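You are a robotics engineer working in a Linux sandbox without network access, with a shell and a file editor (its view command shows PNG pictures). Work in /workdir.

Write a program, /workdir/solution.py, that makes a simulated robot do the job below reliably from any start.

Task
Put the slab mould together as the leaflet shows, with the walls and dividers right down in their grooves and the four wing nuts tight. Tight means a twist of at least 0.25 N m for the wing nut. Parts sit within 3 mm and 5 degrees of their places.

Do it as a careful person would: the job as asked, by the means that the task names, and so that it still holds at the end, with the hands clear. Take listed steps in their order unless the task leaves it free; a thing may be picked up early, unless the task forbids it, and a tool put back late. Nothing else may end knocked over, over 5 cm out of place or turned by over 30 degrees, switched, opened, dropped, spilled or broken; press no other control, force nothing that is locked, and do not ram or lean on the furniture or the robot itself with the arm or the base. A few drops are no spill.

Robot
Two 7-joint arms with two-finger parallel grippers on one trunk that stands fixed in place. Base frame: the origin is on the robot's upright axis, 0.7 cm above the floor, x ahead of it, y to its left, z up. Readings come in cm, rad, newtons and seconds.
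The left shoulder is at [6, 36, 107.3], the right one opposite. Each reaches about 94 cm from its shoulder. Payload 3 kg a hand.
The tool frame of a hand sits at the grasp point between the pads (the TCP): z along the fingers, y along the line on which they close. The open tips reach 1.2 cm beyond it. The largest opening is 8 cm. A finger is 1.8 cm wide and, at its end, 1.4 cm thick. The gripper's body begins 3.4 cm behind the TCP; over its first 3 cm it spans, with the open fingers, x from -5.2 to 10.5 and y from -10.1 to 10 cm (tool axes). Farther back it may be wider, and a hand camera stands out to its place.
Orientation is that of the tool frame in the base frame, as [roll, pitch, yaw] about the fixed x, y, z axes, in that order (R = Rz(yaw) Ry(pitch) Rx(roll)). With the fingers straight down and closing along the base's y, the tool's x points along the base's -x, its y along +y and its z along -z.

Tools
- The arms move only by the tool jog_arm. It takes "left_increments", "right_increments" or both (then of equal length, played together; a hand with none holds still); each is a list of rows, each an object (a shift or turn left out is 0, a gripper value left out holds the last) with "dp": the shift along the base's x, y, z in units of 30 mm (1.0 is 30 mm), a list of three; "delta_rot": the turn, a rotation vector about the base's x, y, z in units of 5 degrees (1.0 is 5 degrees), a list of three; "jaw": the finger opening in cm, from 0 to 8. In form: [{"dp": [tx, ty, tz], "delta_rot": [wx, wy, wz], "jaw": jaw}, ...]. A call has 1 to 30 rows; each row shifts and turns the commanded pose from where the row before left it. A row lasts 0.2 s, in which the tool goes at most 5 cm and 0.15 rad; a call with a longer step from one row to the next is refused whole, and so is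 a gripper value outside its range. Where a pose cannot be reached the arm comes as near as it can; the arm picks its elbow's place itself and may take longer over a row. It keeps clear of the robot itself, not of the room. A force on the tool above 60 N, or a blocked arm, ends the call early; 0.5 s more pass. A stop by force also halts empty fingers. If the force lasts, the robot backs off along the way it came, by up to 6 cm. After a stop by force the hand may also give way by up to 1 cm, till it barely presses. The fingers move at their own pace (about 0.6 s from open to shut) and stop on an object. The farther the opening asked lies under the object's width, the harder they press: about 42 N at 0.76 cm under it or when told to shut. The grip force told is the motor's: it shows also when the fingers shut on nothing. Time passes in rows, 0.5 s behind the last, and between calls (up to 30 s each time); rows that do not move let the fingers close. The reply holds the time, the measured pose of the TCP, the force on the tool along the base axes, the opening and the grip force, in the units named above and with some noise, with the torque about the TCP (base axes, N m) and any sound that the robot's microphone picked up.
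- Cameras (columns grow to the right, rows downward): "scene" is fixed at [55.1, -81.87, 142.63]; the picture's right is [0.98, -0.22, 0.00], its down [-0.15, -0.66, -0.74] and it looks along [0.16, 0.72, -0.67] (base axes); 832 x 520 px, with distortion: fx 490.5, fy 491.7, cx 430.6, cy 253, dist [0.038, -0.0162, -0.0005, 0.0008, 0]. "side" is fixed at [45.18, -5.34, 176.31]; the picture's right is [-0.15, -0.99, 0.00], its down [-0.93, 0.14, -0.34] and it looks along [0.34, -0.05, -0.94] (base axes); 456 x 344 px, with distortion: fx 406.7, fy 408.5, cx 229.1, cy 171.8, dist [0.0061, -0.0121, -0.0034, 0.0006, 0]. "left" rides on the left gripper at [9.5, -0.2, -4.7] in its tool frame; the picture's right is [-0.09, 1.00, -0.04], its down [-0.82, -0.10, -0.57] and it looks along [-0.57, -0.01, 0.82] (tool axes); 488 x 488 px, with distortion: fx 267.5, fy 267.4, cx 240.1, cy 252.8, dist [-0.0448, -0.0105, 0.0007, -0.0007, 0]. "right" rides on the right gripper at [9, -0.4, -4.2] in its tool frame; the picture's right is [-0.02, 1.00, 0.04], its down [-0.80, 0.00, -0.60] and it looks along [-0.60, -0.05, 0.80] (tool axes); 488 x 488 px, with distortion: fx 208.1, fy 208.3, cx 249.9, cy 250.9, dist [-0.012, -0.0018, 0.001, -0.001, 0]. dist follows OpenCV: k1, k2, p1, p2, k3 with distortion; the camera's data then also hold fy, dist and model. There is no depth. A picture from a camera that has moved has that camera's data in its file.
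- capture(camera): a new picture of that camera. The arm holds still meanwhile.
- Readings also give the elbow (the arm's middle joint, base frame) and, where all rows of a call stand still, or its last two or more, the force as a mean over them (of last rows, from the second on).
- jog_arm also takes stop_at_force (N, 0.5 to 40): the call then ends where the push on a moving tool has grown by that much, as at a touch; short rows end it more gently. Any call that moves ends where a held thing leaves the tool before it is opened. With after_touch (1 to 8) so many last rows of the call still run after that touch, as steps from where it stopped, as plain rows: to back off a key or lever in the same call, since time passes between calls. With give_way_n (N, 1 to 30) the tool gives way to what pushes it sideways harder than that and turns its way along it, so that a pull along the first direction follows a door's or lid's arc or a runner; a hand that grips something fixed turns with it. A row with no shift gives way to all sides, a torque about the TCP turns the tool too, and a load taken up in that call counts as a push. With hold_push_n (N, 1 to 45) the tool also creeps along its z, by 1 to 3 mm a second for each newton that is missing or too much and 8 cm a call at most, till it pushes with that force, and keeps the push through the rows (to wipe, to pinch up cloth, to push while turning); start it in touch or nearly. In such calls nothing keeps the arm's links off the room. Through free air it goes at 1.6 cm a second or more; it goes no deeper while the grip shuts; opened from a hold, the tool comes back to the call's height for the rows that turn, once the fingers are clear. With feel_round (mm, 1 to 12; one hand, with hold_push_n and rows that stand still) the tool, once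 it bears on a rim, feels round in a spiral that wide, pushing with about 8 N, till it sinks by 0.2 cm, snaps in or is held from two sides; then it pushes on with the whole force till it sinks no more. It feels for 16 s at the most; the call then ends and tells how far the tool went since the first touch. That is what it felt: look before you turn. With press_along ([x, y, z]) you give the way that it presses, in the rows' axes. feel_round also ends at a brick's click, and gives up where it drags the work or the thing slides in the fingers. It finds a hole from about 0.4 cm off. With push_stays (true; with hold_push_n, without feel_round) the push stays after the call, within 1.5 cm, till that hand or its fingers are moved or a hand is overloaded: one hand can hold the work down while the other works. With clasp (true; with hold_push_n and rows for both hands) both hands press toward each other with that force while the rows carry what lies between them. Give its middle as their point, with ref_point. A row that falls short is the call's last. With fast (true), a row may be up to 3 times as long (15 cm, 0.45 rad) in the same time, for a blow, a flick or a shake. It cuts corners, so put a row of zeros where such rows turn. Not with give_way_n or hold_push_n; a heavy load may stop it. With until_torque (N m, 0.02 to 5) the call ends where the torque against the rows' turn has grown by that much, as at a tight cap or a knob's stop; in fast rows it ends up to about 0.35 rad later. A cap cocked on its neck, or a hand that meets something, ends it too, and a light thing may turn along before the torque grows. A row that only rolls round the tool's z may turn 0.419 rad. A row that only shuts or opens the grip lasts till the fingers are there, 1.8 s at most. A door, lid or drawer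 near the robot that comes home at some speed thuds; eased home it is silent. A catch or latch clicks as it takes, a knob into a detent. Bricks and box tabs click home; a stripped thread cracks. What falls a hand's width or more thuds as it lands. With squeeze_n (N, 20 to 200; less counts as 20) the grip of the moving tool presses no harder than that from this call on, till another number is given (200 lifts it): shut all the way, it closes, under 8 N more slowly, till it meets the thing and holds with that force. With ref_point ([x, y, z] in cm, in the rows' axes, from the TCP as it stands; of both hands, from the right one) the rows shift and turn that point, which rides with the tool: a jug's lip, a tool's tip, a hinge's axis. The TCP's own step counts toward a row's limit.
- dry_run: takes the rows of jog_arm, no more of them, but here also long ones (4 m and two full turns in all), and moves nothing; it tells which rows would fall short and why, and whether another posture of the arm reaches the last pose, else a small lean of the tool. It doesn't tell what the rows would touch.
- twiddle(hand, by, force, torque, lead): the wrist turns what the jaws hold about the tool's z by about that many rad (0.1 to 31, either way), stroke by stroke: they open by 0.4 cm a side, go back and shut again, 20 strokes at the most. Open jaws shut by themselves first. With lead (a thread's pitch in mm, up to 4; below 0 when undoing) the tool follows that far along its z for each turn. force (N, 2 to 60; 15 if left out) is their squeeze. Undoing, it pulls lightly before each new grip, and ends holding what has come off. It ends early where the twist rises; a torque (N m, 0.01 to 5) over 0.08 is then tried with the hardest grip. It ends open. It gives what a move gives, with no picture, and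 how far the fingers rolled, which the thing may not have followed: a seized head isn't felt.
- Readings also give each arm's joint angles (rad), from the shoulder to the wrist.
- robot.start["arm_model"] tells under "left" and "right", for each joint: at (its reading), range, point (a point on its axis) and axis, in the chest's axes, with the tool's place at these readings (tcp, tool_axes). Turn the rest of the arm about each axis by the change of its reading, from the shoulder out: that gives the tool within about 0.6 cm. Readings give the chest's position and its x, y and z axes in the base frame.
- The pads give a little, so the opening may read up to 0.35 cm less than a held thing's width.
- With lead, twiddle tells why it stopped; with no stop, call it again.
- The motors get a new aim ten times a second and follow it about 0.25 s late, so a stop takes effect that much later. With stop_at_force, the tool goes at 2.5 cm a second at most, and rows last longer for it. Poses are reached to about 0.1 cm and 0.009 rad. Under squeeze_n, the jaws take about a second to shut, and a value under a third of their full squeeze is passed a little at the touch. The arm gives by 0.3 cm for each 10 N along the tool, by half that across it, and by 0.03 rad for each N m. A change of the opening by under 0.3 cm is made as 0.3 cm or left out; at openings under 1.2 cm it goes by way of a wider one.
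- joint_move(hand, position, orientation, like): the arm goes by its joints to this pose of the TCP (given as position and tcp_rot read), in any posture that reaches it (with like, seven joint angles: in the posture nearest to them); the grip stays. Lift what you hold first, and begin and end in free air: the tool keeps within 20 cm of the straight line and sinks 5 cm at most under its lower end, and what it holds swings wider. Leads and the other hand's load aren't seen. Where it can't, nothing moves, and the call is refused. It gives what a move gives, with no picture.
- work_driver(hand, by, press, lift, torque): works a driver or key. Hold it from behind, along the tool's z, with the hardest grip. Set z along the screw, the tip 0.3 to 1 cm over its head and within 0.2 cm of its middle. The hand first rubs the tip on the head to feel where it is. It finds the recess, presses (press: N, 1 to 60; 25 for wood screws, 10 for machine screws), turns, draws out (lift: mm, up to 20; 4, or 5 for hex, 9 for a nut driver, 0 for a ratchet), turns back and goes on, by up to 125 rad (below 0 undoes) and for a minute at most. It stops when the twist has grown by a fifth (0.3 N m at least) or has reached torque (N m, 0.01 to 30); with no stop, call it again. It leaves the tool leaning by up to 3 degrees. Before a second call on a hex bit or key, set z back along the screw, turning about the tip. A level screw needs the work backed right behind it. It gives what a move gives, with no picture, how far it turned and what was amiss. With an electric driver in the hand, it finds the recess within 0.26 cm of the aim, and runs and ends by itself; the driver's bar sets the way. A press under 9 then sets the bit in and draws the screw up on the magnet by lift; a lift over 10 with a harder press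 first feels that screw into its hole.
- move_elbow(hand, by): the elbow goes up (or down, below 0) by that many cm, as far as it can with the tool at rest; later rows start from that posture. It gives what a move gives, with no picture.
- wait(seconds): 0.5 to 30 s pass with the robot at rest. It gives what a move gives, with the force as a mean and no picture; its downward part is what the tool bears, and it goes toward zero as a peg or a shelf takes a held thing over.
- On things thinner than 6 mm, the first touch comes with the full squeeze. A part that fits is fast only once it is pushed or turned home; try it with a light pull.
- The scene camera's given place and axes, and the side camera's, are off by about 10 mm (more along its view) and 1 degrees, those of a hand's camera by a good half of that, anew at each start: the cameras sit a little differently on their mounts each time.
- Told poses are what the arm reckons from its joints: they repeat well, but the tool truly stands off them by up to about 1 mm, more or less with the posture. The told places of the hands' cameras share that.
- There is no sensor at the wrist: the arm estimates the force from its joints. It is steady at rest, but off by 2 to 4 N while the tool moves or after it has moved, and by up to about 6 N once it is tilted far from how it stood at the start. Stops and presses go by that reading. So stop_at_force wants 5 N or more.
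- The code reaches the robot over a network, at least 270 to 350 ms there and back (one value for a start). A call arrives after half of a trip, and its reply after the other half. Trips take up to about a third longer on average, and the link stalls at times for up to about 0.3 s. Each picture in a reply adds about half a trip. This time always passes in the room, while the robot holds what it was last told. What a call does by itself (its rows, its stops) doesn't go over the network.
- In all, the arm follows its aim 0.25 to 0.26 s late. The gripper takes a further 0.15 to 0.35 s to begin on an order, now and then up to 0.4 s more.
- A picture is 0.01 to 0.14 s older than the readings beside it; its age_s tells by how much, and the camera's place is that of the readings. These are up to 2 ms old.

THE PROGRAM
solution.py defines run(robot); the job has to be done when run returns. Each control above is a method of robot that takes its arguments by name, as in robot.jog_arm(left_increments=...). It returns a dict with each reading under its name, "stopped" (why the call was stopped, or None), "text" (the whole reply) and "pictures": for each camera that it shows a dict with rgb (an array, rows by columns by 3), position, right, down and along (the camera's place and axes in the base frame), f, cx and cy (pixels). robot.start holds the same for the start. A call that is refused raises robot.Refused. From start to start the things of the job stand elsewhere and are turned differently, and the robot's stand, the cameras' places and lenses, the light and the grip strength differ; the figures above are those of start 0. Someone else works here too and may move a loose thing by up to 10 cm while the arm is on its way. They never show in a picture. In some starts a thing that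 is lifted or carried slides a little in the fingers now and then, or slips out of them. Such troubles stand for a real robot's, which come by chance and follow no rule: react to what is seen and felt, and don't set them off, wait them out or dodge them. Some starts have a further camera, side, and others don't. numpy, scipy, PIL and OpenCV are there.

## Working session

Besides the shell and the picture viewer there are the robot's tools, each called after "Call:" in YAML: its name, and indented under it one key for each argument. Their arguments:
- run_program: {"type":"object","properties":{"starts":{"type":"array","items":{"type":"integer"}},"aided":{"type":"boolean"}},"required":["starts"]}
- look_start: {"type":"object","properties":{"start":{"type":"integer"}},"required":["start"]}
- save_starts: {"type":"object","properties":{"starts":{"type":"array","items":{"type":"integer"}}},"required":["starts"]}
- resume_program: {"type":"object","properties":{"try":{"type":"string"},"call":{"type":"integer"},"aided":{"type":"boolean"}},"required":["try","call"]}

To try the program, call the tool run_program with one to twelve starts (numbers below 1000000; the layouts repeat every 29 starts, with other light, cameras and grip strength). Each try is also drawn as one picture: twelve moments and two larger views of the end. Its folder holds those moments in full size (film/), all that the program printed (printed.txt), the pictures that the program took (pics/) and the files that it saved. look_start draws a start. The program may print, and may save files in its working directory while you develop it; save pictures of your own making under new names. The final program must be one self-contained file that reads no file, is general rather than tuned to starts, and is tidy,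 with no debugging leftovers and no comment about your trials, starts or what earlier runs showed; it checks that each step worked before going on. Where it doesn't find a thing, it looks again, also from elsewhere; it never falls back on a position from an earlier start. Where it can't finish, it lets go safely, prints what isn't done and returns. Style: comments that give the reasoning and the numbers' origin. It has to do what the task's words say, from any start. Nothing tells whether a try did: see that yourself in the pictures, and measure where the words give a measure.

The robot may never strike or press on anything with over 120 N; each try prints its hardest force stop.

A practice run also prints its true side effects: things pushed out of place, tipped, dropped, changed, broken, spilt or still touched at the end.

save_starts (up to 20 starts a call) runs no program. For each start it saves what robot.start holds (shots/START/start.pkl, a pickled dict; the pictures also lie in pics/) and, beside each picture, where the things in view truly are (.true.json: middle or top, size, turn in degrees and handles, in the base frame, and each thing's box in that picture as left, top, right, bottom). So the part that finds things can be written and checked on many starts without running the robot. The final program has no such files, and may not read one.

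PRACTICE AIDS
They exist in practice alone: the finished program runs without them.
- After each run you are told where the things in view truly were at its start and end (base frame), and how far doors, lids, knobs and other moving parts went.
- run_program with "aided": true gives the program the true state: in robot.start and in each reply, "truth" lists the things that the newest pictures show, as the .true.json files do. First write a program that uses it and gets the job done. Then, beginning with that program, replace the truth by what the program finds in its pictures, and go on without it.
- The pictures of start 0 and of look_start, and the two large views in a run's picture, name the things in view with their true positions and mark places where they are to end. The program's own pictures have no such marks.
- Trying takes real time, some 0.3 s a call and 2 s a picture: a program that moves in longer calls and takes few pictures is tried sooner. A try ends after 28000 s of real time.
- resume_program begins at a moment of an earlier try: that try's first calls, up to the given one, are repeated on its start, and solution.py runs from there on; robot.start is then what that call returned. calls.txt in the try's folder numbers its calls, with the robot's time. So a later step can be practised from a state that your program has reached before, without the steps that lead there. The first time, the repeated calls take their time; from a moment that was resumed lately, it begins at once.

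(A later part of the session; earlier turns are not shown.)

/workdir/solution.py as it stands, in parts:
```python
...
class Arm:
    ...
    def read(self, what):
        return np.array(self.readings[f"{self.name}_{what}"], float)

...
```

```bash
cd /workdir && wc -l solution.py && python3 -c "import ast;ast.parse(open('solution.py').read());print('ok')" && grep -n "open(\|#D\|imwrite\|pickle" solution.py | head; ls; head -60 solution.py
```

```text
2686 solution.py
ok
build.sh
dev
final.sh
lg.sh
pics
resume.sh
runs
shots
solution.py
src
start0
"""Assemble the slab mould in the leaflet's order, using the two hand cameras.

The cameras are calibrated on the base, and every part is found by fitting its shape
to their pictures. The base is slid within reach. One hand then sets each wall, divider
and bar in while the other watches. Last, the wing nuts are threaded on, and each is
tightened while the other hand holds the mould down. Every step is checked by sight or
touch; a part that has slipped, fallen or been moved is searched for and taken again.

Lengths are in cm and angles in degrees unless a name or comment says otherwise.
A pose is a 4 x 4 matrix in the robot's base frame.
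"""
import collections
import contextlib
import copy
import functools
import itertools

import cv2
import numpy as np
from scipy import ndimage
from scipy.spatial import ConvexHull, KDTree
from scipy.spatial.transform import Rotation

X, Y, Z = np.eye(3)


class Trouble(Exception):
    """A step did not go as planned; the caller looks again and retries."""


# --------------------------------------------------------------------------
# Poses
# --------------------------------------------------------------------------

def unit(v):
    v = np.asarray(v, float)
    return v / (np.linalg.norm(v, axis=-1, keepdims=True) + 1e-12)


def turn(rotvec):
    """Rotation matrix of a rotation vector given in degrees."""
    return cv2.Rodrigues(np.radians(np.asarray(rotvec, float)))[0]


def rotvec_of(rotation):
    return np.degrees(Rotation.from_matrix(rotation).as_rotvec())


def pose(at=(0, 0, 0), rotation=None):
    result = np.eye(4)
    result[:3, 3] = at
    if rotation is not None:
        result[:3, :3] = rotation
    return result


def inverse(p):
    return pose(-p[:3, :3].T @ p[:3, 3], p[:3, :3].T)
```

Call:
run_program:
  starts: [346,347,348,349,350,351,352,353,354,355,356,357]

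```text
start 346: the program ran to its end; ended at 2433 s after 1044 calls; force stops 0; side effects: none; picture: runs/051_start346/film.png
truly, at the start (base frame, cm): slab mould base middle [82.3, -10.4, 78.8], turned 6.0 degrees; long mould wall middle [80.5, 28.6, 77.7], turned -169.0 degrees; short mould wall middle [88.0, 19.9, 77.7], turned -169.0 degrees; long white divider middle [82.7, -30.9, 77.4], turned -179.0 degrees; short blue divider middle [82.8, -38.9, 77.4], turned -179.0 degrees; clamp bar middle [82.9, -46.7, 75.7], turned -179.0 degrees; long mould wall middle [81.4, 23.9, 77.7], turned -169.0 degrees; short mould wall middle [89.0, 15.3, 77.7], turned 11.0 degrees; long white divider middle [83.6, -36.4, 77.4], turned -180.0 degrees; short blue divider middle [82.9, -42.9, 77.4], turned -179.0 degrees; clamp bar middle [83.0, -50.9, 75.7], turned -179.0 degrees; wing nut middle [77.1, 18.1, 75.8], turned 97.0 degrees; wing nut middle [78.4, 12.1, 75.8], turned -100.0 degrees; wing nut middle [69.7, 16.7, 76.1], turned -170.0 degrees; wing nut middle [69.4, 11.9, 75.8], turned 64.0 degrees
truly, at the end (base frame, cm): slab mould base middle [68.8, -6.6, 78.8], turned 15.0 degrees; long mould wall middle [70.9, -14.1, 78.6], turned 15.0 degrees; short mould wall middle [79.1, -3.7, 78.6], turned 105.0 degrees; long white divider middle [69.5, -8.9, 78.8], turned -165.0 degrees; short blue divider middle [72.1, -5.6, 78.8], turned -75.0 degrees; clamp bar middle [58.5, -9.5, 81.8], turned -75.0 degrees; long mould wall middle [66.7, 1.0, 78.6], turned -165.0 degrees; short mould wall middle [58.5, -9.4, 78.6], turned -75.0 degrees; long white divider middle [68.2, -4.1, 78.8], turned -165.0 degrees; short blue divider middle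 [65.5, -7.4, 78.8], turned -75.0 degrees; clamp bar middle [79.0, -3.8, 81.8], turned -75.0 degrees; wing nut middle [55.8, 0.0, 83.5], turned 132.0 degrees; wing nut middle [81.7, -13.2, 83.4], turned -23.0 degrees; wing nut middle [61.0, -18.9, 83.5], turned 85.0 degrees; wing nut middle [76.5, 5.7, 83.5], turned 115.0 degrees; wall board middle [81.9, 21.2, 75.3], turned -79.0 degrees
The mould is together and its four nuts are tight.

start 347: the program ran to its end; ended at 2315 s after 967 calls; force stops 0; side effects: none; picture: runs/051_start347/film.png
truly, at the start (base frame, cm): slab mould base middle [79.7, 7.3, 79.0], turned -90.0 degrees; long mould wall middle [77.6, 43.0, 77.9], turned 174.0 degrees; short mould wall middle [82.3, 32.4, 77.9], turned 174.0 degrees; long white divider middle [79.6, -20.1, 77.5], turned -178.0 degrees; short blue divider middle [79.8, -24.4, 77.5], turned 177.0 degrees; clamp bar middle [80.5, -33.9, 75.8], turned -180.0 degrees; long mould wall middle [77.1, 38.3, 77.9], turned 174.0 degrees; short mould wall middle [81.8, 27.7, 77.9], turned -6.0 degrees; long white divider middle [80.9, -22.1, 77.5], turned -179.0 degrees; short blue divider middle [81.1, -30.1, 77.5], turned -178.0 degrees; clamp bar middle [81.2, -38.2, 75.8], turned -179.0 degrees; wing nut middle [71.0, 34.9, 76.2], turned 47.0 degrees; wing nut middle [70.0, 31.0, 76.2], turned -45.0 degrees; wing nut middle [66.1, 35.1, 76.2], turned -143.0 degrees; wing nut middle [61.8, 25.8, 75.1], turned 175.0 degrees; divider board middle [81.0, -27.6, 75.5], turned -89.0 degrees
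truly, at the end (base frame, cm): slab mould base middle [68.3, 2.5, 79.0], turned -91.0 degrees; long mould wall middle [76.3, 2.4, 78.7], turned 89.0 degrees; short mould wall middle [68.5, 13.3, 78.7], turned 179.0 degrees; long white divider middle [70.9, 2.4, 79.0], turned -90.0 degrees; short blue divider middle [68.4, 5.9, 79.0], turned 179.0 degrees; clamp bar middle [68.3, -8.3, 82.0], turned 179.0 degrees; long mould wall middle [60.4, 2.6, 78.7], turned -91.0 degrees; short mould wall middle [68.3, -8.3, 78.7], turned -1.0 degrees; long white divider middle [65.9, 2.5, 79.0], turned -90.0 degrees; short blue divider middle [68.3, -1.0, 79.0], turned 179.0 degrees; clamp bar middle [68.5, 13.3, 82.0], turned 179.0 degrees; wing nut middle [58.6, 13.4, 83.7], turned -117.0 degrees; wing nut middle [58.3, -8.2, 83.7], turned -162.0 degrees; wing nut middle [78.4, 13.1, 83.7], turned -84.0 degrees; wing nut middle [78.1, -8.4, 83.7], turned -111.0 degrees; wall board middle [76.9, 35.4, 75.5], turned -96.0 degrees
The mould is together and its four nuts are tight.

start 348: the program ran to its end; ended at 2404 s after 1053 calls; force stops 0; side effects: none; picture: runs/051_start348/film.png
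truly, at the start (base frame, cm): slab mould base middle [79.1, -11.7, 78.0], turned -94.0 degrees; long mould wall middle [77.3, 27.8, 76.9], turned 178.0 degrees; short mould wall middle [82.8, 17.3, 76.9], turned 178.0 degrees; long white divider middle [69.1, -29.7, 76.5], turned 174.0 degrees; short blue divider middle [68.3, -37.9, 76.5], turned 174.0 degrees; clamp bar middle [54.8, -27.5, 74.7], turned -95.0 degrees; long mould wall middle [77.1, 22.9, 76.9], turned 178.0 degrees; short mould wall middle [84.0, 12.2, 76.9], turned -2.0 degrees; long white divider middle [68.9, -32.5, 76.5], turned 174.0 degrees; short blue divider middle [67.9, -42.0, 76.5], turned 174.0 degrees; clamp bar middle [67.9, -49.0, 74.7], turned -180.0 degrees; wing nut middle [72.0, 19.4, 75.1], turned -122.0 degrees; wing nut middle [70.6, 11.0, 75.1], turned 134.0 degrees; wing nut middle [66.3, 19.0, 75.1], turned -110.0 degrees; wing nut middle [62.9, 9.4, 74.1], turned 157.0 degrees; wall board middle [77.0, 19.9, 74.4], turned -92.0 degrees
truly, at the end (base frame, cm): slab mould base middle [62.7, -9.9, 78.0], turned -96.0 degrees; long mould wall middle [70.8, -10.7, 77.7], turned 84.0 degrees; short mould wall middle [63.9, 1.2, 77.7], turned 174.0 degrees; long white divider middle [65.2, -10.0, 78.0], turned -96.0 degrees; short blue divider middle [62.2, -13.2, 78.0], turned 174.0 degrees; clamp bar middle [63.8, 1.1, 81.1], turned -6.0 degrees; long mould wall middle [54.6, -9.0, 77.7], turned -96.0 degrees; short mould wall middle [61.5, -20.8, 77.7], turned -6.0 degrees; long white divider middle [60.1, -9.5, 78.0], turned -96.0 degrees; short blue divider middle [63.1, -6.3, 78.0], turned 174.0 degrees; clamp bar middle [61.6, -20.9, 81.1], turned 174.0 degrees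; wing nut middle [51.5, -19.8, 82.8], turned 5.0 degrees; wing nut middle [53.8, 2.2, 82.8], turned -121.0 degrees; wing nut middle [73.9, 0.1, 82.8], turned 44.0 degrees; wing nut middle [71.6, -21.9, 82.8], turned -13.0 degrees; divider board middle [68.2, -39.5, 74.4], turned -96.0 degrees
The mould is together and its four nuts are tight.

start 349: the program ran to its end; ended at 2375 s after 1027 calls; force stops 0; side effects: none; picture: runs/051_start349/film.png
truly, at the start (base frame, cm): slab mould base middle [73.9, -12.9, 79.2], turned 0.0 degrees; long mould wall middle [76.7, 29.0, 78.1], turned 173.0 degrees; short mould wall middle [81.1, 18.5, 78.1], turned 173.0 degrees; long white divider middle [70.3, -29.8, 77.8], turned 179.0 degrees; short blue divider middle [68.6, -38.6, 77.8], turned -173.0 degrees; clamp bar middle [70.0, -45.4, 76.1], turned 179.0 degrees; long mould wall middle [76.2, 24.3, 78.1], turned 173.0 degrees; short mould wall middle [80.6, 13.8, 78.1], turned -7.0 degrees; long white divider middle [68.1, -33.9, 77.8], turned 164.0 degrees; short blue divider middle [70.1, -41.7, 77.8], turned 179.0 degrees; clamp bar middle [70.0, -49.6, 76.1], turned 179.0 degrees; wing nut middle [68.8, 19.1, 76.5], turned 9.0 degrees; wing nut middle [68.7, 13.6, 76.5], turned 156.0 degrees; wing nut middle [62.1, 19.1, 76.2], turned -25.0 degrees; wing nut middle [62.4, 14.9, 76.5], turned -179.0 degrees; divider board middle [70.1, -39.2, 75.8], turned -91.0 degrees
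truly, at the end (base frame, cm): slab mould base middle [66.2, -1.0, 79.2], turned -1.0 degrees; long mould wall middle [66.3, 6.8, 79.0], turned 179.0 degrees; short mould wall middle [76.8, -1.1, 79.0], turned 89.0 degrees; long white divider middle [66.2, -3.4, 79.2], turned 179.0 degrees; short blue divider middle [62.8, -1.0, 79.2], turned -91.0 degrees; clamp bar middle [76.8, -1.1, 82.2], turned -91.0 degrees; long mould wall middle [66.1, -8.7, 79.0], turned -1.0 degrees; short mould wall middle [55.7, -0.8, 79.0], turned -91.0 degrees; long white divider middle [66.2, 1.5, 79.2], turned 179.0 degrees; short blue divider middle [69.6, -1.0, 79.2], turned -91.0 degrees; clamp bar middle [55.7, -0.8, 82.2], turned -91.0 degrees; wing nut middle [55.5, -10.5, 83.8], turned 86.0 degrees; wing nut middle [76.7, -10.8, 83.8], turned -144.0 degrees; wing nut middle [55.8, 8.8, 83.8], turned -40.0 degrees; wing nut middle [76.9, 8.6, 83.8], turned 149.0 degrees; divider board middle [70.1, -39.2, 75.8], turned -91.0 degrees
The mould is together and its four nuts are tight.

start 350: the program ran to its end; ended at 2337 s after 1000 calls; force stops 0; side effects: none; picture: runs/051_start350/film.png
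truly, at the start (base frame, cm): slab mould base middle [74.9, -2.9, 79.5], turned -89.0 degrees; long mould wall middle [77.3, 34.9, 78.4], turned -178.0 degrees; short mould wall middle [83.5, 24.9, 78.4], turned -178.0 degrees; long white divider middle [76.6, -24.8, 78.1], turned -176.0 degrees; short blue divider middle [79.0, -30.6, 78.1], turned -5.0 degrees; clamp bar middle [76.1, -40.2, 76.3], turned 172.0 degrees; long mould wall middle [77.5, 30.0, 78.4], turned -178.0 degrees; short mould wall middle [83.7, 20.1, 78.4], turned 2.0 degrees; long white divider middle [77.8, -28.3, 78.1], turned 1.0 degrees; short blue divider middle [76.7, -36.3, 78.1], turned 172.0 degrees; clamp bar middle [76.4, -44.3, 76.3], turned 175.0 degrees; wing nut middle [72.9, 23.1, 76.7], turned 116.0 degrees; wing nut middle [73.8, 14.9, 75.6], turned 102.0 degrees; wing nut middle [65.4, 23.9, 76.7], turned -172.0 degrees; wing nut middle [66.8, 17.9, 76.7], turned -144.0 degrees; divider board middle [77.0, -33.8, 76.0], turned -98.0 degrees
truly, at the end (base frame, cm): slab mould base middle [67.3, -3.1, 79.5], turned -90.0 degrees; long mould wall middle [75.4, -3.1, 79.3], turned 90.0 degrees; short mould wall middle [67.3, 7.8, 79.3], turned -180.0 degrees; long white divider middle [69.9, -3.1, 79.5], turned -90.0 degrees; short blue divider middle [67.4, 0.3, 79.5], turned 1.0 degrees; clamp bar middle [67.4, -14.1, 82.6], turned -180.0 degrees; long mould wall middle [59.3, -3.2, 79.3], turned -90.0 degrees; short mould wall middle [67.4, -14.1, 79.3], turned 0.0 degrees; long white divider middle [64.8, -3.2, 79.5], turned 90.0 degrees; short blue divider middle [67.3, -6.6, 79.5], turned -179.0 degrees; clamp bar middle [67.2, 7.8, 82.6], turned -180.0 degrees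; wing nut middle [57.4, -14.1, 84.3], turned 101.0 degrees; wing nut middle [77.4, -14.0, 84.3], turned 107.0 degrees; wing nut middle [77.2, 7.8, 84.3], turned 178.0 degrees; wing nut middle [57.3, 7.7, 84.3], turned -54.0 degrees; wall board middle [76.7, 26.6, 76.0], turned -86.0 degrees
The mould is together and its four nuts are tight.

start 351: the program ran to its end; ended at 2649 s after 1142 calls; force stops 0; side effects: none; picture: runs/051_start351/film.png
truly, at the start (base frame, cm): slab mould base middle [77.9, -3.8, 78.2], turned -175.0 degrees; long mould wall middle [75.5, 34.1, 77.0], turned -166.0 degrees; short mould wall middle [83.7, 25.5, 77.0], turned -166.0 degrees; long white divider middle [72.3, -25.3, 76.7], turned -165.0 degrees; short blue divider middle [74.4, -33.3, 76.7], turned -166.0 degrees; clamp bar middle [75.5, -41.5, 74.9], turned -169.0 degrees; long mould wall middle [76.7, 29.3, 77.0], turned -166.0 degrees; short mould wall middle [84.9, 20.8, 77.0], turned 14.0 degrees; long white divider middle [74.8, -28.4, 76.7], turned -170.0 degrees; short blue divider middle [75.4, -37.2, 76.7], turned -165.0 degrees; clamp bar middle [85.9, -43.3, 74.9], turned -167.0 degrees; wing nut middle [71.3, 21.4, 75.3], turned 105.0 degrees; wing nut middle [73.5, 15.6, 75.0], turned 132.0 degrees; wing nut middle [67.3, 23.4, 75.3], turned -107.0 degrees; wing nut middle [64.7, 14.5, 75.0], turned 41.0 degrees; divider board middle [74.8, -34.8, 74.6], turned -75.0 degrees
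truly, at the end (base frame, cm): slab mould base middle [66.6, -5.8, 78.2], turned -166.0 degrees; long mould wall middle [64.7, 2.0, 77.9], turned -166.0 degrees; short mould wall middle [77.4, -3.1, 77.9], turned 104.0 degrees; long white divider middle [66.1, -3.4, 78.2], turned -166.0 degrees; short blue divider middle [63.3, -6.7, 78.2], turned -76.0 degrees; clamp bar middle [55.9, -8.5, 81.3], turned -76.0 degrees; long mould wall middle [68.6, -13.7, 77.9], turned 14.0 degrees; short mould wall middle [55.9, -8.5, 77.9], turned -76.0 degrees; long white divider middle [67.3, -8.3, 78.2], turned -166.0 degrees; short blue divider middle [70.1, -5.0, 78.2], turned -76.0 degrees; clamp bar middle [77.4, -3.2, 81.3], turned -76.0 degrees; wing nut middle [53.5, 1.3, 83.0], turned 61.0 degrees; wing nut middle [74.9, 6.7, 83.0], turned 0.0 degrees; wing nut middle [58.4, -18.3, 83.0], turned -91.0 degrees; wing nut middle [79.8, -12.9, 83.0], turned -151.0 degrees; divider board middle [74.8, -34.8, 74.6], turned -75.0 degrees
Trying again: the wing nut has moved
The mould is together and its four nuts are tight.

start 352: the program ran to its end; ended at 2853 s after 1190 calls; force stops 0; side effects: none; picture: runs/051_start352/film.png
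truly, at the start (base frame, cm): slab mould base middle [80.3, 2.0, 79.4], turned 174.0 degrees; long mould wall middle [82.5, 40.3, 78.3], turned 170.0 degrees; short mould wall middle [86.4, 29.5, 78.3], turned 170.0 degrees; long white divider middle [73.1, -18.4, 78.0], turned 180.0 degrees; short blue divider middle [72.5, -27.6, 78.0], turned 179.0 degrees; clamp bar middle [73.4, -33.9, 76.3], turned -180.0 degrees; long mould wall middle [81.7, 35.6, 78.3], turned 170.0 degrees; short mould wall middle [85.6, 24.8, 78.3], turned -10.0 degrees; long white divider middle [71.0, -22.8, 78.0], turned -166.0 degrees; short blue divider middle [74.2, -29.2, 78.0], turned 179.0 degrees; clamp bar middle [73.0, -38.4, 76.3], turned 180.0 degrees; wing nut middle [73.7, 30.8, 76.6], turned 38.0 degrees; wing nut middle [71.2, 27.0, 76.3], turned -44.0 degrees; wing nut middle [65.6, 33.3, 76.0], turned 176.0 degrees; wing nut middle [66.4, 22.6, 75.6], turned -106.0 degrees; divider board middle [73.1, -27.9, 75.9], turned -90.0 degrees
truly, at the end (base frame, cm): slab mould base middle [66.9, -2.2, 79.4], turned -177.0 degrees; long mould wall middle [67.4, -10.0, 79.1], turned 3.0 degrees; short mould wall middle [77.7, -1.5, 79.1], turned 94.0 degrees; long white divider middle [67.1, -4.7, 79.4], turned -176.0 degrees; short blue divider middle [63.5, -2.4, 79.4], turned -86.0 degrees; clamp bar middle [77.6, -1.6, 82.4], turned -87.0 degrees; long mould wall middle [66.5, 5.6, 79.2], turned -176.0 degrees; short mould wall middle [56.2, -2.8, 79.1], turned -87.0 degrees; long white divider middle [66.8, 0.3, 79.4], turned -176.0 degrees; short blue divider middle [70.4, -2.0, 79.4], turned -86.0 degrees; clamp bar middle [56.3, -2.9, 82.4], turned -87.0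 degrees; wing nut middle [77.0, 8.2, 84.1], turned -3.0 degrees; wing nut middle [55.6, 6.9, 84.1], turned 4.0 degrees; wing nut middle [56.8, -12.7, 84.0], turned 75.0 degrees; wing nut middle [78.2, -11.4, 84.0], turned -151.0 degrees; divider board middle [73.1, -27.9, 75.9], turned -90.0 degrees
Trying again: the left hand did not arrive: stopped in row 12 (left hand): the held thing left the tool; the commanded pose is now the measured one
Trying again: the left hand did not arrive: stopped in row 18 (left hand): the held thing left the tool; the commanded pose is now the measured one
The mould is together and its four nuts are tight.

start 353: the program ran to its end; ended at 2409 s after 1032 calls; force stops 0; side effects: none; picture: runs/051_start353/film.png
truly, at the start (base frame, cm): slab mould base middle [75.2, -1.2, 77.6], turned -78.0 degrees; long mould wall middle [70.7, 37.2, 76.5], turned 177.0 degrees; short mould wall middle [75.8, 27.3, 76.5], turned 177.0 degrees; long white divider middle [74.4, -22.4, 76.2], turned -161.0 degrees; short blue divider middle [76.9, -29.8, 76.2], turned -161.0 degrees; clamp bar middle [77.8, -37.1, 74.5], turned -162.0 degrees; long mould wall middle [70.5, 32.6, 76.5], turned 177.0 degrees; short mould wall middle [75.5, 22.7, 76.5], turned -3.0 degrees; long white divider middle [74.8, -28.1, 76.2], turned -160.0 degrees; short blue divider middle [77.7, -32.4, 76.2], turned -162.0 degrees; clamp bar middle [79.3, -40.9, 74.5], turned -165.0 degrees; wing nut middle [64.0, 25.2, 74.9], turned -62.0 degrees; wing nut middle [65.6, 17.6, 73.9], turned -145.0 degrees; wing nut middle [52.6, 24.3, 73.9], turned -55.0 degrees; wing nut middle [56.1, 16.5, 73.9], turned -156.0 degrees; wall board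 middle [70.3, 29.9, 74.2], turned -93.0 degrees
truly, at the end (base frame, cm): slab mould base middle [67.7, -3.3, 77.6], turned -79.0 degrees; long mould wall middle [75.2, -1.8, 77.4], turned 101.0 degrees; short mould wall middle [69.8, -13.5, 77.4], turned 11.0 degrees; long white divider middle [70.1, -2.9, 77.6], turned -79.0 degrees; short blue divider middle [68.3, -6.6, 77.6], turned -169.0 degrees; clamp bar middle [65.6, 6.9, 80.5], turned -169.0 degrees; long mould wall middle [60.3, -4.8, 77.3], turned -79.0 degrees; short mould wall middle [65.7, 6.9, 77.4], turned -168.0 degrees; long white divider middle [65.4, -3.8, 77.6], turned -79.0 degrees; short blue divider middle [67.1, -0.1, 77.6], turned -169.0 degrees; clamp bar middle [69.8, -13.6, 80.5], turned -169.0 degrees; wing nut middle [60.4, -15.4, 82.1], turned -168.0 degrees; wing nut middle [75.0, 8.7, 82.1], turned -14.0 degrees; wing nut middle [79.1, -11.7, 82.1], turned 117.0 degrees; wing nut middle [56.3, 5.0, 82.1], turned -180.0 degrees; wall board middle [70.4, 29.9, 74.2], turned -93.0 degrees
The mould is together and its four nuts are tight.

start 354: the program ran to its end; ended at 2569 s after 1124 calls; force stops 0; side effects: none; picture: runs/051_start354/film.png
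truly, at the start (base frame, cm): slab mould base middle [77.1, -1.5, 77.9], turned -75.0 degrees; long mould wall middle [71.1, 34.4, 76.8], turned -168.0 degrees; short mould wall middle [78.9, 25.8, 76.8], turned -168.0 degrees; long white divider middle [76.2, -22.6, 76.4], turned -162.0 degrees; short blue divider middle [77.8, -29.2, 76.4], turned 16.0 degrees; clamp bar middle [81.1, -37.8, 74.7], turned -162.0 degrees; long mould wall middle [72.1, 29.7, 76.8], turned -168.0 degrees; short mould wall middle [79.9, 21.1, 76.8], turned 12.0 degrees; long white divider middle [77.4, -26.5, 76.4], turned -162.0 degrees; short blue divider middle [80.9, -35.2, 76.4], turned -162.0 degrees; clamp bar middle [85.7, -41.7, 74.7], turned -171.0 degrees; wing nut middle [66.8, 20.9, 75.1], turned -6.0 degrees; wing nut middle [67.9, 15.6, 74.8], turned 85.0 degrees; wing nut middle [56.7, 24.5, 74.0], turned 127.0 degrees; wing nut middle [61.9, 20.7, 74.8], turned 107.0 degrees; wall board middle [72.7, 26.9, 74.4], turned -78.0 degrees
truly, at the end (base frame, cm): slab mould base middle [67.6, -3.5, 77.9], turned -80.0 degrees; long mould wall middle [75.5, -2.1, 77.6], turned 100.0 degrees; short mould wall middle [65.8, 7.2, 77.6], turned -170.0 degrees; long white divider middle [70.2, -3.1, 77.9], turned -80.0 degrees; short blue divider middle [67.1, -0.1, 77.9], turned 10.0 degrees; clamp bar middle [69.6, -14.1, 80.9], turned -170.0 degrees; long mould wall middle [59.8, -4.9, 77.6], turned -80.0 degrees; short mould wall middle [69.6, -14.2, 77.6], turned 10.0 degrees; long white divider middle [65.2, -3.9, 77.9], turned -80.0 degrees; short blue divider middle [68.3, -6.9, 77.9], turned -170.0 degrees; clamp bar middle [65.8, 7.2, 80.9], turned -170.0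 degrees; wing nut middle [59.8, -15.8, 82.6], turned -53.0 degrees; wing nut middle [79.3, -12.4, 82.6], turned -35.0 degrees; wing nut middle [75.5, 8.9, 82.6], turned 3.0 degrees; wing nut middle [56.0, 5.5, 82.5], turned -132.0 degrees; wall board middle [73.7, 26.8, 74.4], turned -78.0 degrees
Trying again: the nut did not take the thread
Trying again: the fingers met something above the wing nut
The mould is together and its four nuts are tight.

start 355: the program ran to its end; ended at 2633 s after 1118 calls; force stops 0; side effects: none; picture: runs/051_start355/film.png
truly, at the start (base frame, cm): slab mould base middle [80.9, -4.6, 79.0], turned 83.0 degrees; long mould wall middle [77.2, 32.0, 77.8], turned 173.0 degrees; short mould wall middle [82.0, 20.5, 77.8], turned 173.0 degrees; long white divider middle [71.7, -25.3, 77.5], turned 164.0 degrees; short blue divider middle [68.6, -33.1, 77.5], turned 164.0 degrees; clamp bar middle [67.5, -44.1, 75.6], turned 157.0 degrees; long mould wall middle [76.6, 26.9, 77.8], turned 173.0 degrees; short mould wall middle [81.4, 15.4, 77.8], turned -7.0 degrees; long white divider middle [70.3, -30.7, 77.5], turned 164.0 degrees; short blue divider middle [68.8, -37.4, 77.5], turned 158.0 degrees; clamp bar middle [61.1, -46.5, 75.6], turned 149.0 degrees; wing nut middle [70.3, 20.5, 76.0], turned -70.0 degrees; wing nut middle [67.2, 17.6, 76.0], turned -18.0 degrees; wing nut middle [61.1, 20.7, 75.7], turned -34.0 degrees; wing nut middle [62.2, 13.9, 74.9], turned -144.0 degrees; divider board middle [68.7, -36.4, 75.2], turned -106.0 degrees
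truly, at the end (base frame, cm): slab mould base middle [65.2, -2.7, 79.0], turned 83.0 degrees; long mould wall middle [73.7, -3.7, 78.7], turned 83.0 degrees; short mould wall middle [66.6, 8.9, 78.7], turned 173.0 degrees; long white divider middle [62.6, -2.3, 79.0], turned -97.0 degrees; short blue divider middle [64.8, -6.3, 79.0], turned 174.0 degrees; clamp bar middle [63.8, -14.3, 82.3], turned 173.0 degrees; long mould wall middle [56.8, -1.7, 78.7], turned -97.0 degrees; short mould wall middle [63.9, -14.2, 78.7], turned -7.0 degrees; long white divider middle [67.9, -2.9, 79.0], turned -97.0 degrees; short blue divider middle [65.7, 1.1, 79.0], turned 173.0 degrees; clamp bar middle [66.6, 8.8, 82.3], turned 173.0 degrees; wing nut middle [53.3, -13.0, 84.0], turned 30.0 degrees; wing nut middle [77.1, 7.6, 84.0], turned -61.0 degrees; wing nut middle [56.0, 10.1, 84.0], turned 48.0 degrees; wing nut middle [74.4, -15.5, 84.0], turned 89.0 degrees; divider board middle [68.7, -36.5, 75.2], turned -106.0 degrees
The mould is together and its four nuts are tight.

start 356: the program ran to its end; ended at 2333 s after 1004 calls; force stops 0; side effects: none; picture: runs/051_start356/film.png
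truly, at the start (base frame, cm): slab mould base middle [74.1, 7.3, 78.3], turned 98.0 degrees; long mould wall middle [73.1, 46.9, 77.2], turned -173.0 degrees; short mould wall middle [79.9, 37.7, 77.2], turned -173.0 degrees; long white divider middle [74.3, -13.5, 76.9], turned -172.0 degrees; short blue divider middle [74.3, -22.7, 76.9], turned -2.0 degrees; clamp bar middle [76.1, -28.8, 75.2], turned 177.0 degrees; long mould wall middle [73.6, 42.2, 77.2], turned -173.0 degrees; short mould wall middle [80.5, 33.0, 77.2], turned 7.0 degrees; long white divider middle [75.1, -17.6, 76.9], turned 177.0 degrees; short blue divider middle [74.7, -25.6, 76.9], turned 177.0 degrees; clamp bar middle [75.0, -33.2, 75.2], turned 175.0 degrees; wing nut middle [68.8, 37.7, 75.6], turned -47.0 degrees; wing nut middle [67.9, 31.5, 75.6], turned -3.0 degrees; wing nut middle [57.0, 37.5, 74.4], turned -161.0 degrees; wing nut middle [58.6, 30.2, 74.5], turned 154.0 degrees; divider board middle [74.8, -23.1, 74.9], turned -93.0 degrees
truly, at the end (base frame, cm): slab mould base middle [63.4, 7.3, 78.3], turned 98.0 degrees; long mould wall middle [71.2, 8.4, 78.1], turned 98.0 degrees; short mould wall middle [62.0, 18.0, 78.1], turned -172.0 degrees; long white divider middle [61.0, 7.0, 78.3], turned -82.0 degrees; short blue divider middle [63.9, 3.9, 78.3], turned 8.0 degrees; clamp bar middle [61.9, 17.9, 81.4], turned -172.0 degrees; long mould wall middle [55.6, 6.2, 78.1], turned -82.0 degrees; short mould wall middle [64.9, -3.3, 78.1], turned 8.0 degrees; long white divider middle [65.9, 7.7, 78.3], turned -82.0 degrees; short blue divider middle [62.9, 10.8, 78.3], turned -172.0 degrees; clamp bar middle [64.9, -3.3, 81.4], turned -172.0 degrees; wing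 nut middle [55.1, -4.6, 83.0], turned 171.0 degrees; wing nut middle [71.6, 19.3, 83.0], turned -135.0 degrees; wing nut middle [52.2, 16.6, 83.0], turned -62.0 degrees; wing nut middle [74.6, -1.9, 83.0], turned 42.0 degrees; wall board middle [75.5, 39.8, 74.9], turned -82.0 degrees
The mould is together and its four nuts are tight.

start 357: the program ran to its end; ended at 3094 s after 1295 calls; force stops 0; side effects: none; picture: runs/051_start357/film.png
truly, at the start (base frame, cm): slab mould base middle [77.8, 0.1, 79.5], turned -90.0 degrees; long mould wall middle [79.2, 39.7, 78.4], turned 179.0 degrees; short mould wall middle [86.2, 27.6, 78.4], turned -179.0 degrees; long white divider middle [70.6, -18.3, 78.1], turned 164.0 degrees; short blue divider middle [72.4, -27.2, 78.1], turned 174.0 degrees; clamp bar middle [72.8, -34.9, 76.4], turned 169.0 degrees; long mould wall middle [79.1, 35.0, 78.4], turned 179.0 degrees; short mould wall middle [84.6, 24.9, 78.4], turned -1.0 degrees; long white divider middle [72.9, -23.2, 78.1], turned 174.0 degrees; short blue divider middle [70.7, -29.2, 78.1], turned 176.0 degrees; clamp bar middle [71.1, -39.1, 76.4], turned 174.0 degrees; wing nut middle [71.3, 28.9, 76.7], turned -141.0 degrees; wing nut middle [71.7, 21.3, 75.7], turned -87.0 degrees; wing nut middle [62.4, 33.3, 75.7], turned -5.0 degrees; wing nut middle [61.5, 23.3, 75.7], turned 157.0 degrees; divider board middle [72.3, -28.7, 76.0], turned -96.0 degrees
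truly, at the end (base frame, cm): slab mould base middle [68.1, 0.1, 79.5], turned -89.0 degrees; long mould wall middle [76.0, 0.2, 79.3], turned 91.0 degrees; short mould wall middle [67.8, 10.8, 79.3], turned -179.0 degrees; long white divider middle [65.6, 0.0, 79.5], turned -88.0 degrees; short blue divider middle [68.0, 3.5, 79.5], turned -178.0 degrees; clamp bar middle [67.8, 10.8, 82.5], turned -179.0 degrees; long mould wall middle [60.2, -0.1, 79.3], turned -89.0 degrees; short mould wall middle [68.4, -10.7, 79.3], turned 1.0 degrees; long white divider middle [70.6, 0.2, 79.5], turned -88.0 degrees; short blue divider middle [68.2, -3.3, 79.5], turned -178.0 degrees; clamp bar middle [68.4, -10.6, 82.5], turned -178.0 degrees; wing nut middle [58.6, -10.9, 84.1], turned 116.0 degrees; wing nut middle [77.7, 11.0, 84.2], turned 62.0 degrees; wing nut middle [58.1, 10.5, 84.2], turned -73.0 degrees; wing nut middle [78.2, -10.4, 84.2], turned -126.0 degrees; divider board middle [72.3, -28.7, 76.0], turned -96.0 degrees
Trying again: the left hand did not arrive: stopped in row 6 (left hand): the held thing left the tool; the commanded pose is now the measured one
Trying again: the wing nut has moved
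Trying again: the left hand did not arrive: stopped in row 10 (left hand): the held thing left the tool; the commanded pose is now the measured one
Trying again: the left hand did not arrive: stopped in row 11 (left hand): the held thing left the tool; the commanded pose is now the measured one
The mould is together and its four nuts are tight.
```

View /workdir/runs/051_start357/film.png

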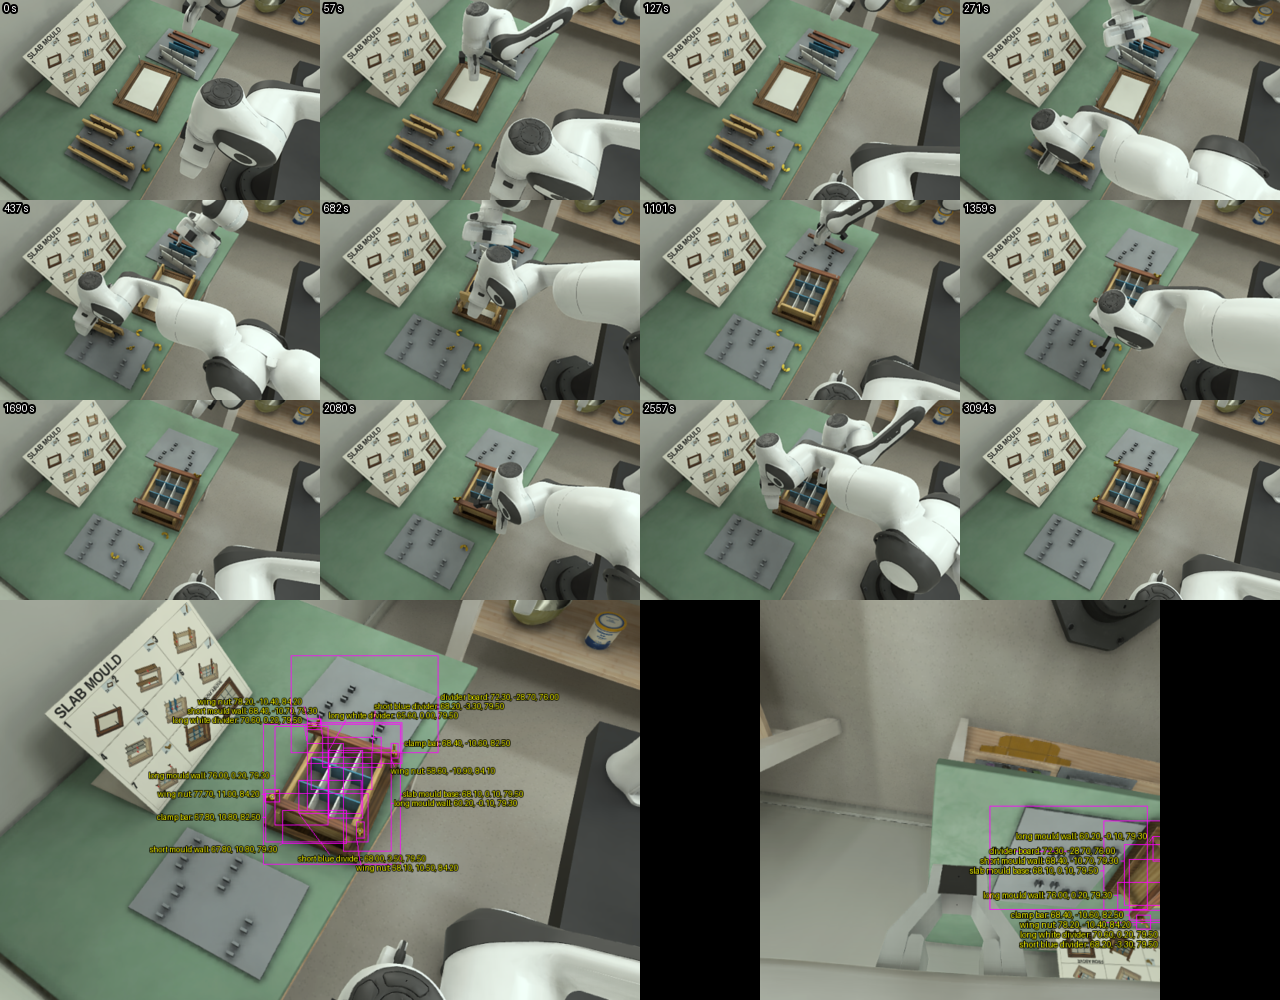

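View /workdir/runs/051_start352/film.png

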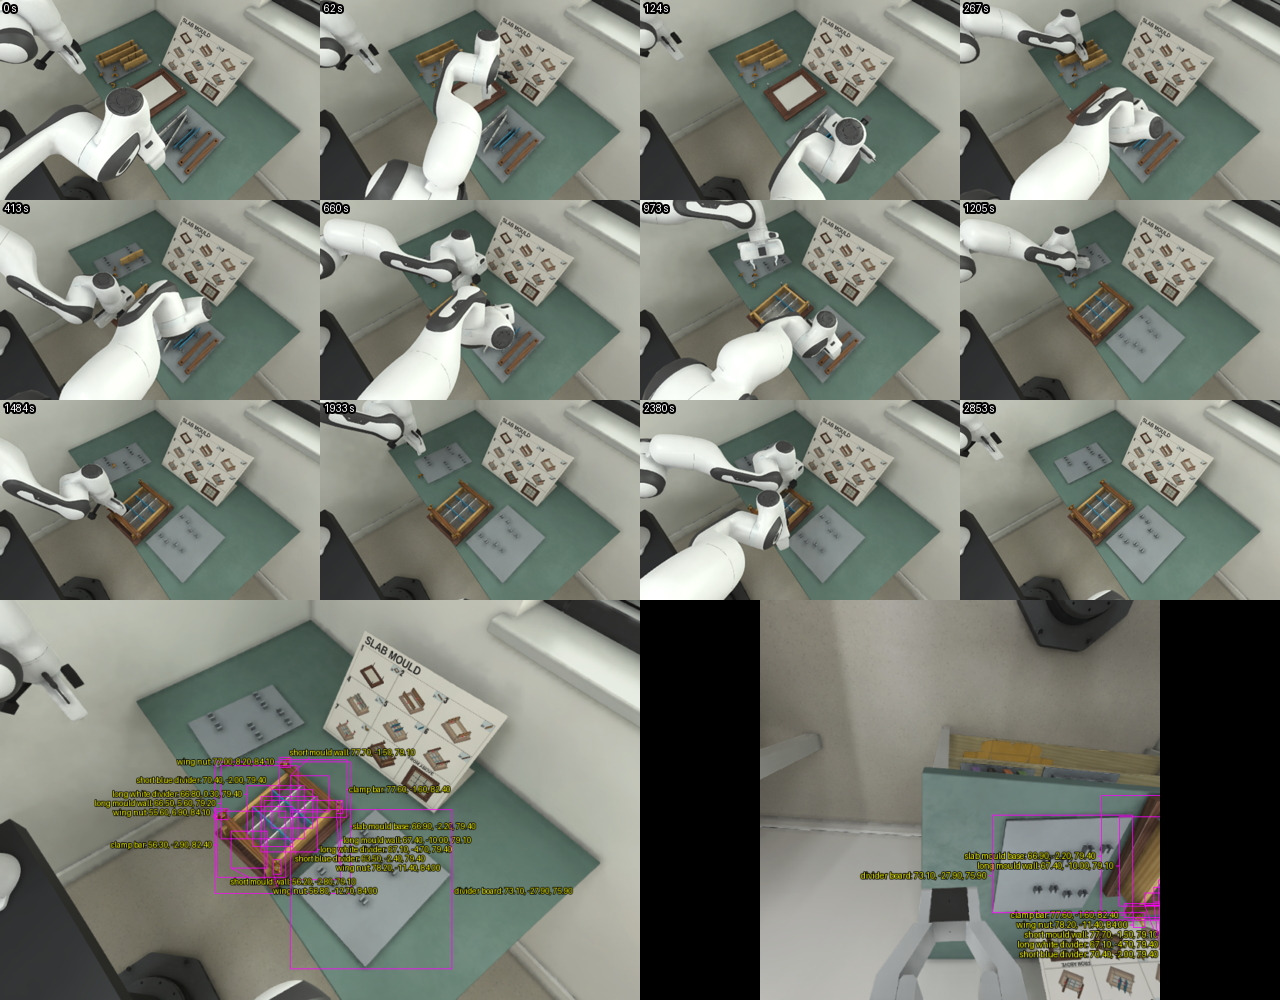

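```bash
cd /workdir; ls runs/051_start357 runs/051_start357/film; for s in 346 352; do echo == $s; grep -n "twiddle" runs/051_start$s/calls.txt | cut -c1-330 | tail -12; done; echo; for d in runs/051_start*; do echo $d $(grep -ci "thud" $d/calls.txt) $(grep -ci "crack" $d/calls.txt) $(grep -ci "left the tool" $d/calls.txt); done; grep -n "TIGHT\|torque" solution.py | head -30
```

```text
runs/051_start357:
calls.txt
film
film.png
pics
printed.txt
solution.py

runs/051_start357/film:
00_0s.png
01_57s.png
02_127s.png
03_271s.png
04_437s.png
05_682s.png
06_1101s.png
07_1359s.png
08_1690s.png
09_2080s.png
10_2557s.png
11_3094s.png
== 346
== 352

runs/051_start346 0 0 0
runs/051_start347 0 0 0
runs/051_start348 0 0 0
runs/051_start349 0 0 0
runs/051_start350 0 0 0
runs/051_start351 0 0 0
runs/051_start352 0 0 0
runs/051_start353 0 0 0
runs/051_start354 0 0 0
runs/051_start355 0 0 0
runs/051_start356 0 0 0
runs/051_start357 0 0 0
2012:TIGHT = 0.55         # N m: the 0.25 asked for, and the 0.3 by which the arm's estimate can be off
2459:    def screw(self, arm, nut, speeds, torque, ease=0):
2461:        it takes this torque; then undo it by `ease`. Returns the turn and whether it got so tight."""
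2476:            if torque == TIGHT and arm.other.read("ft_force")[2] < HOLD_DOWN / 2:   # a jolt ends its push
2479:            tight = bool(arm.spin(angle, speed, until_torque=torque))
2594:        turned, tight = self.screw(arm, nut, [SLOW / 2] + [SLOW] * 17, TIGHT, ease=130 * first)
```

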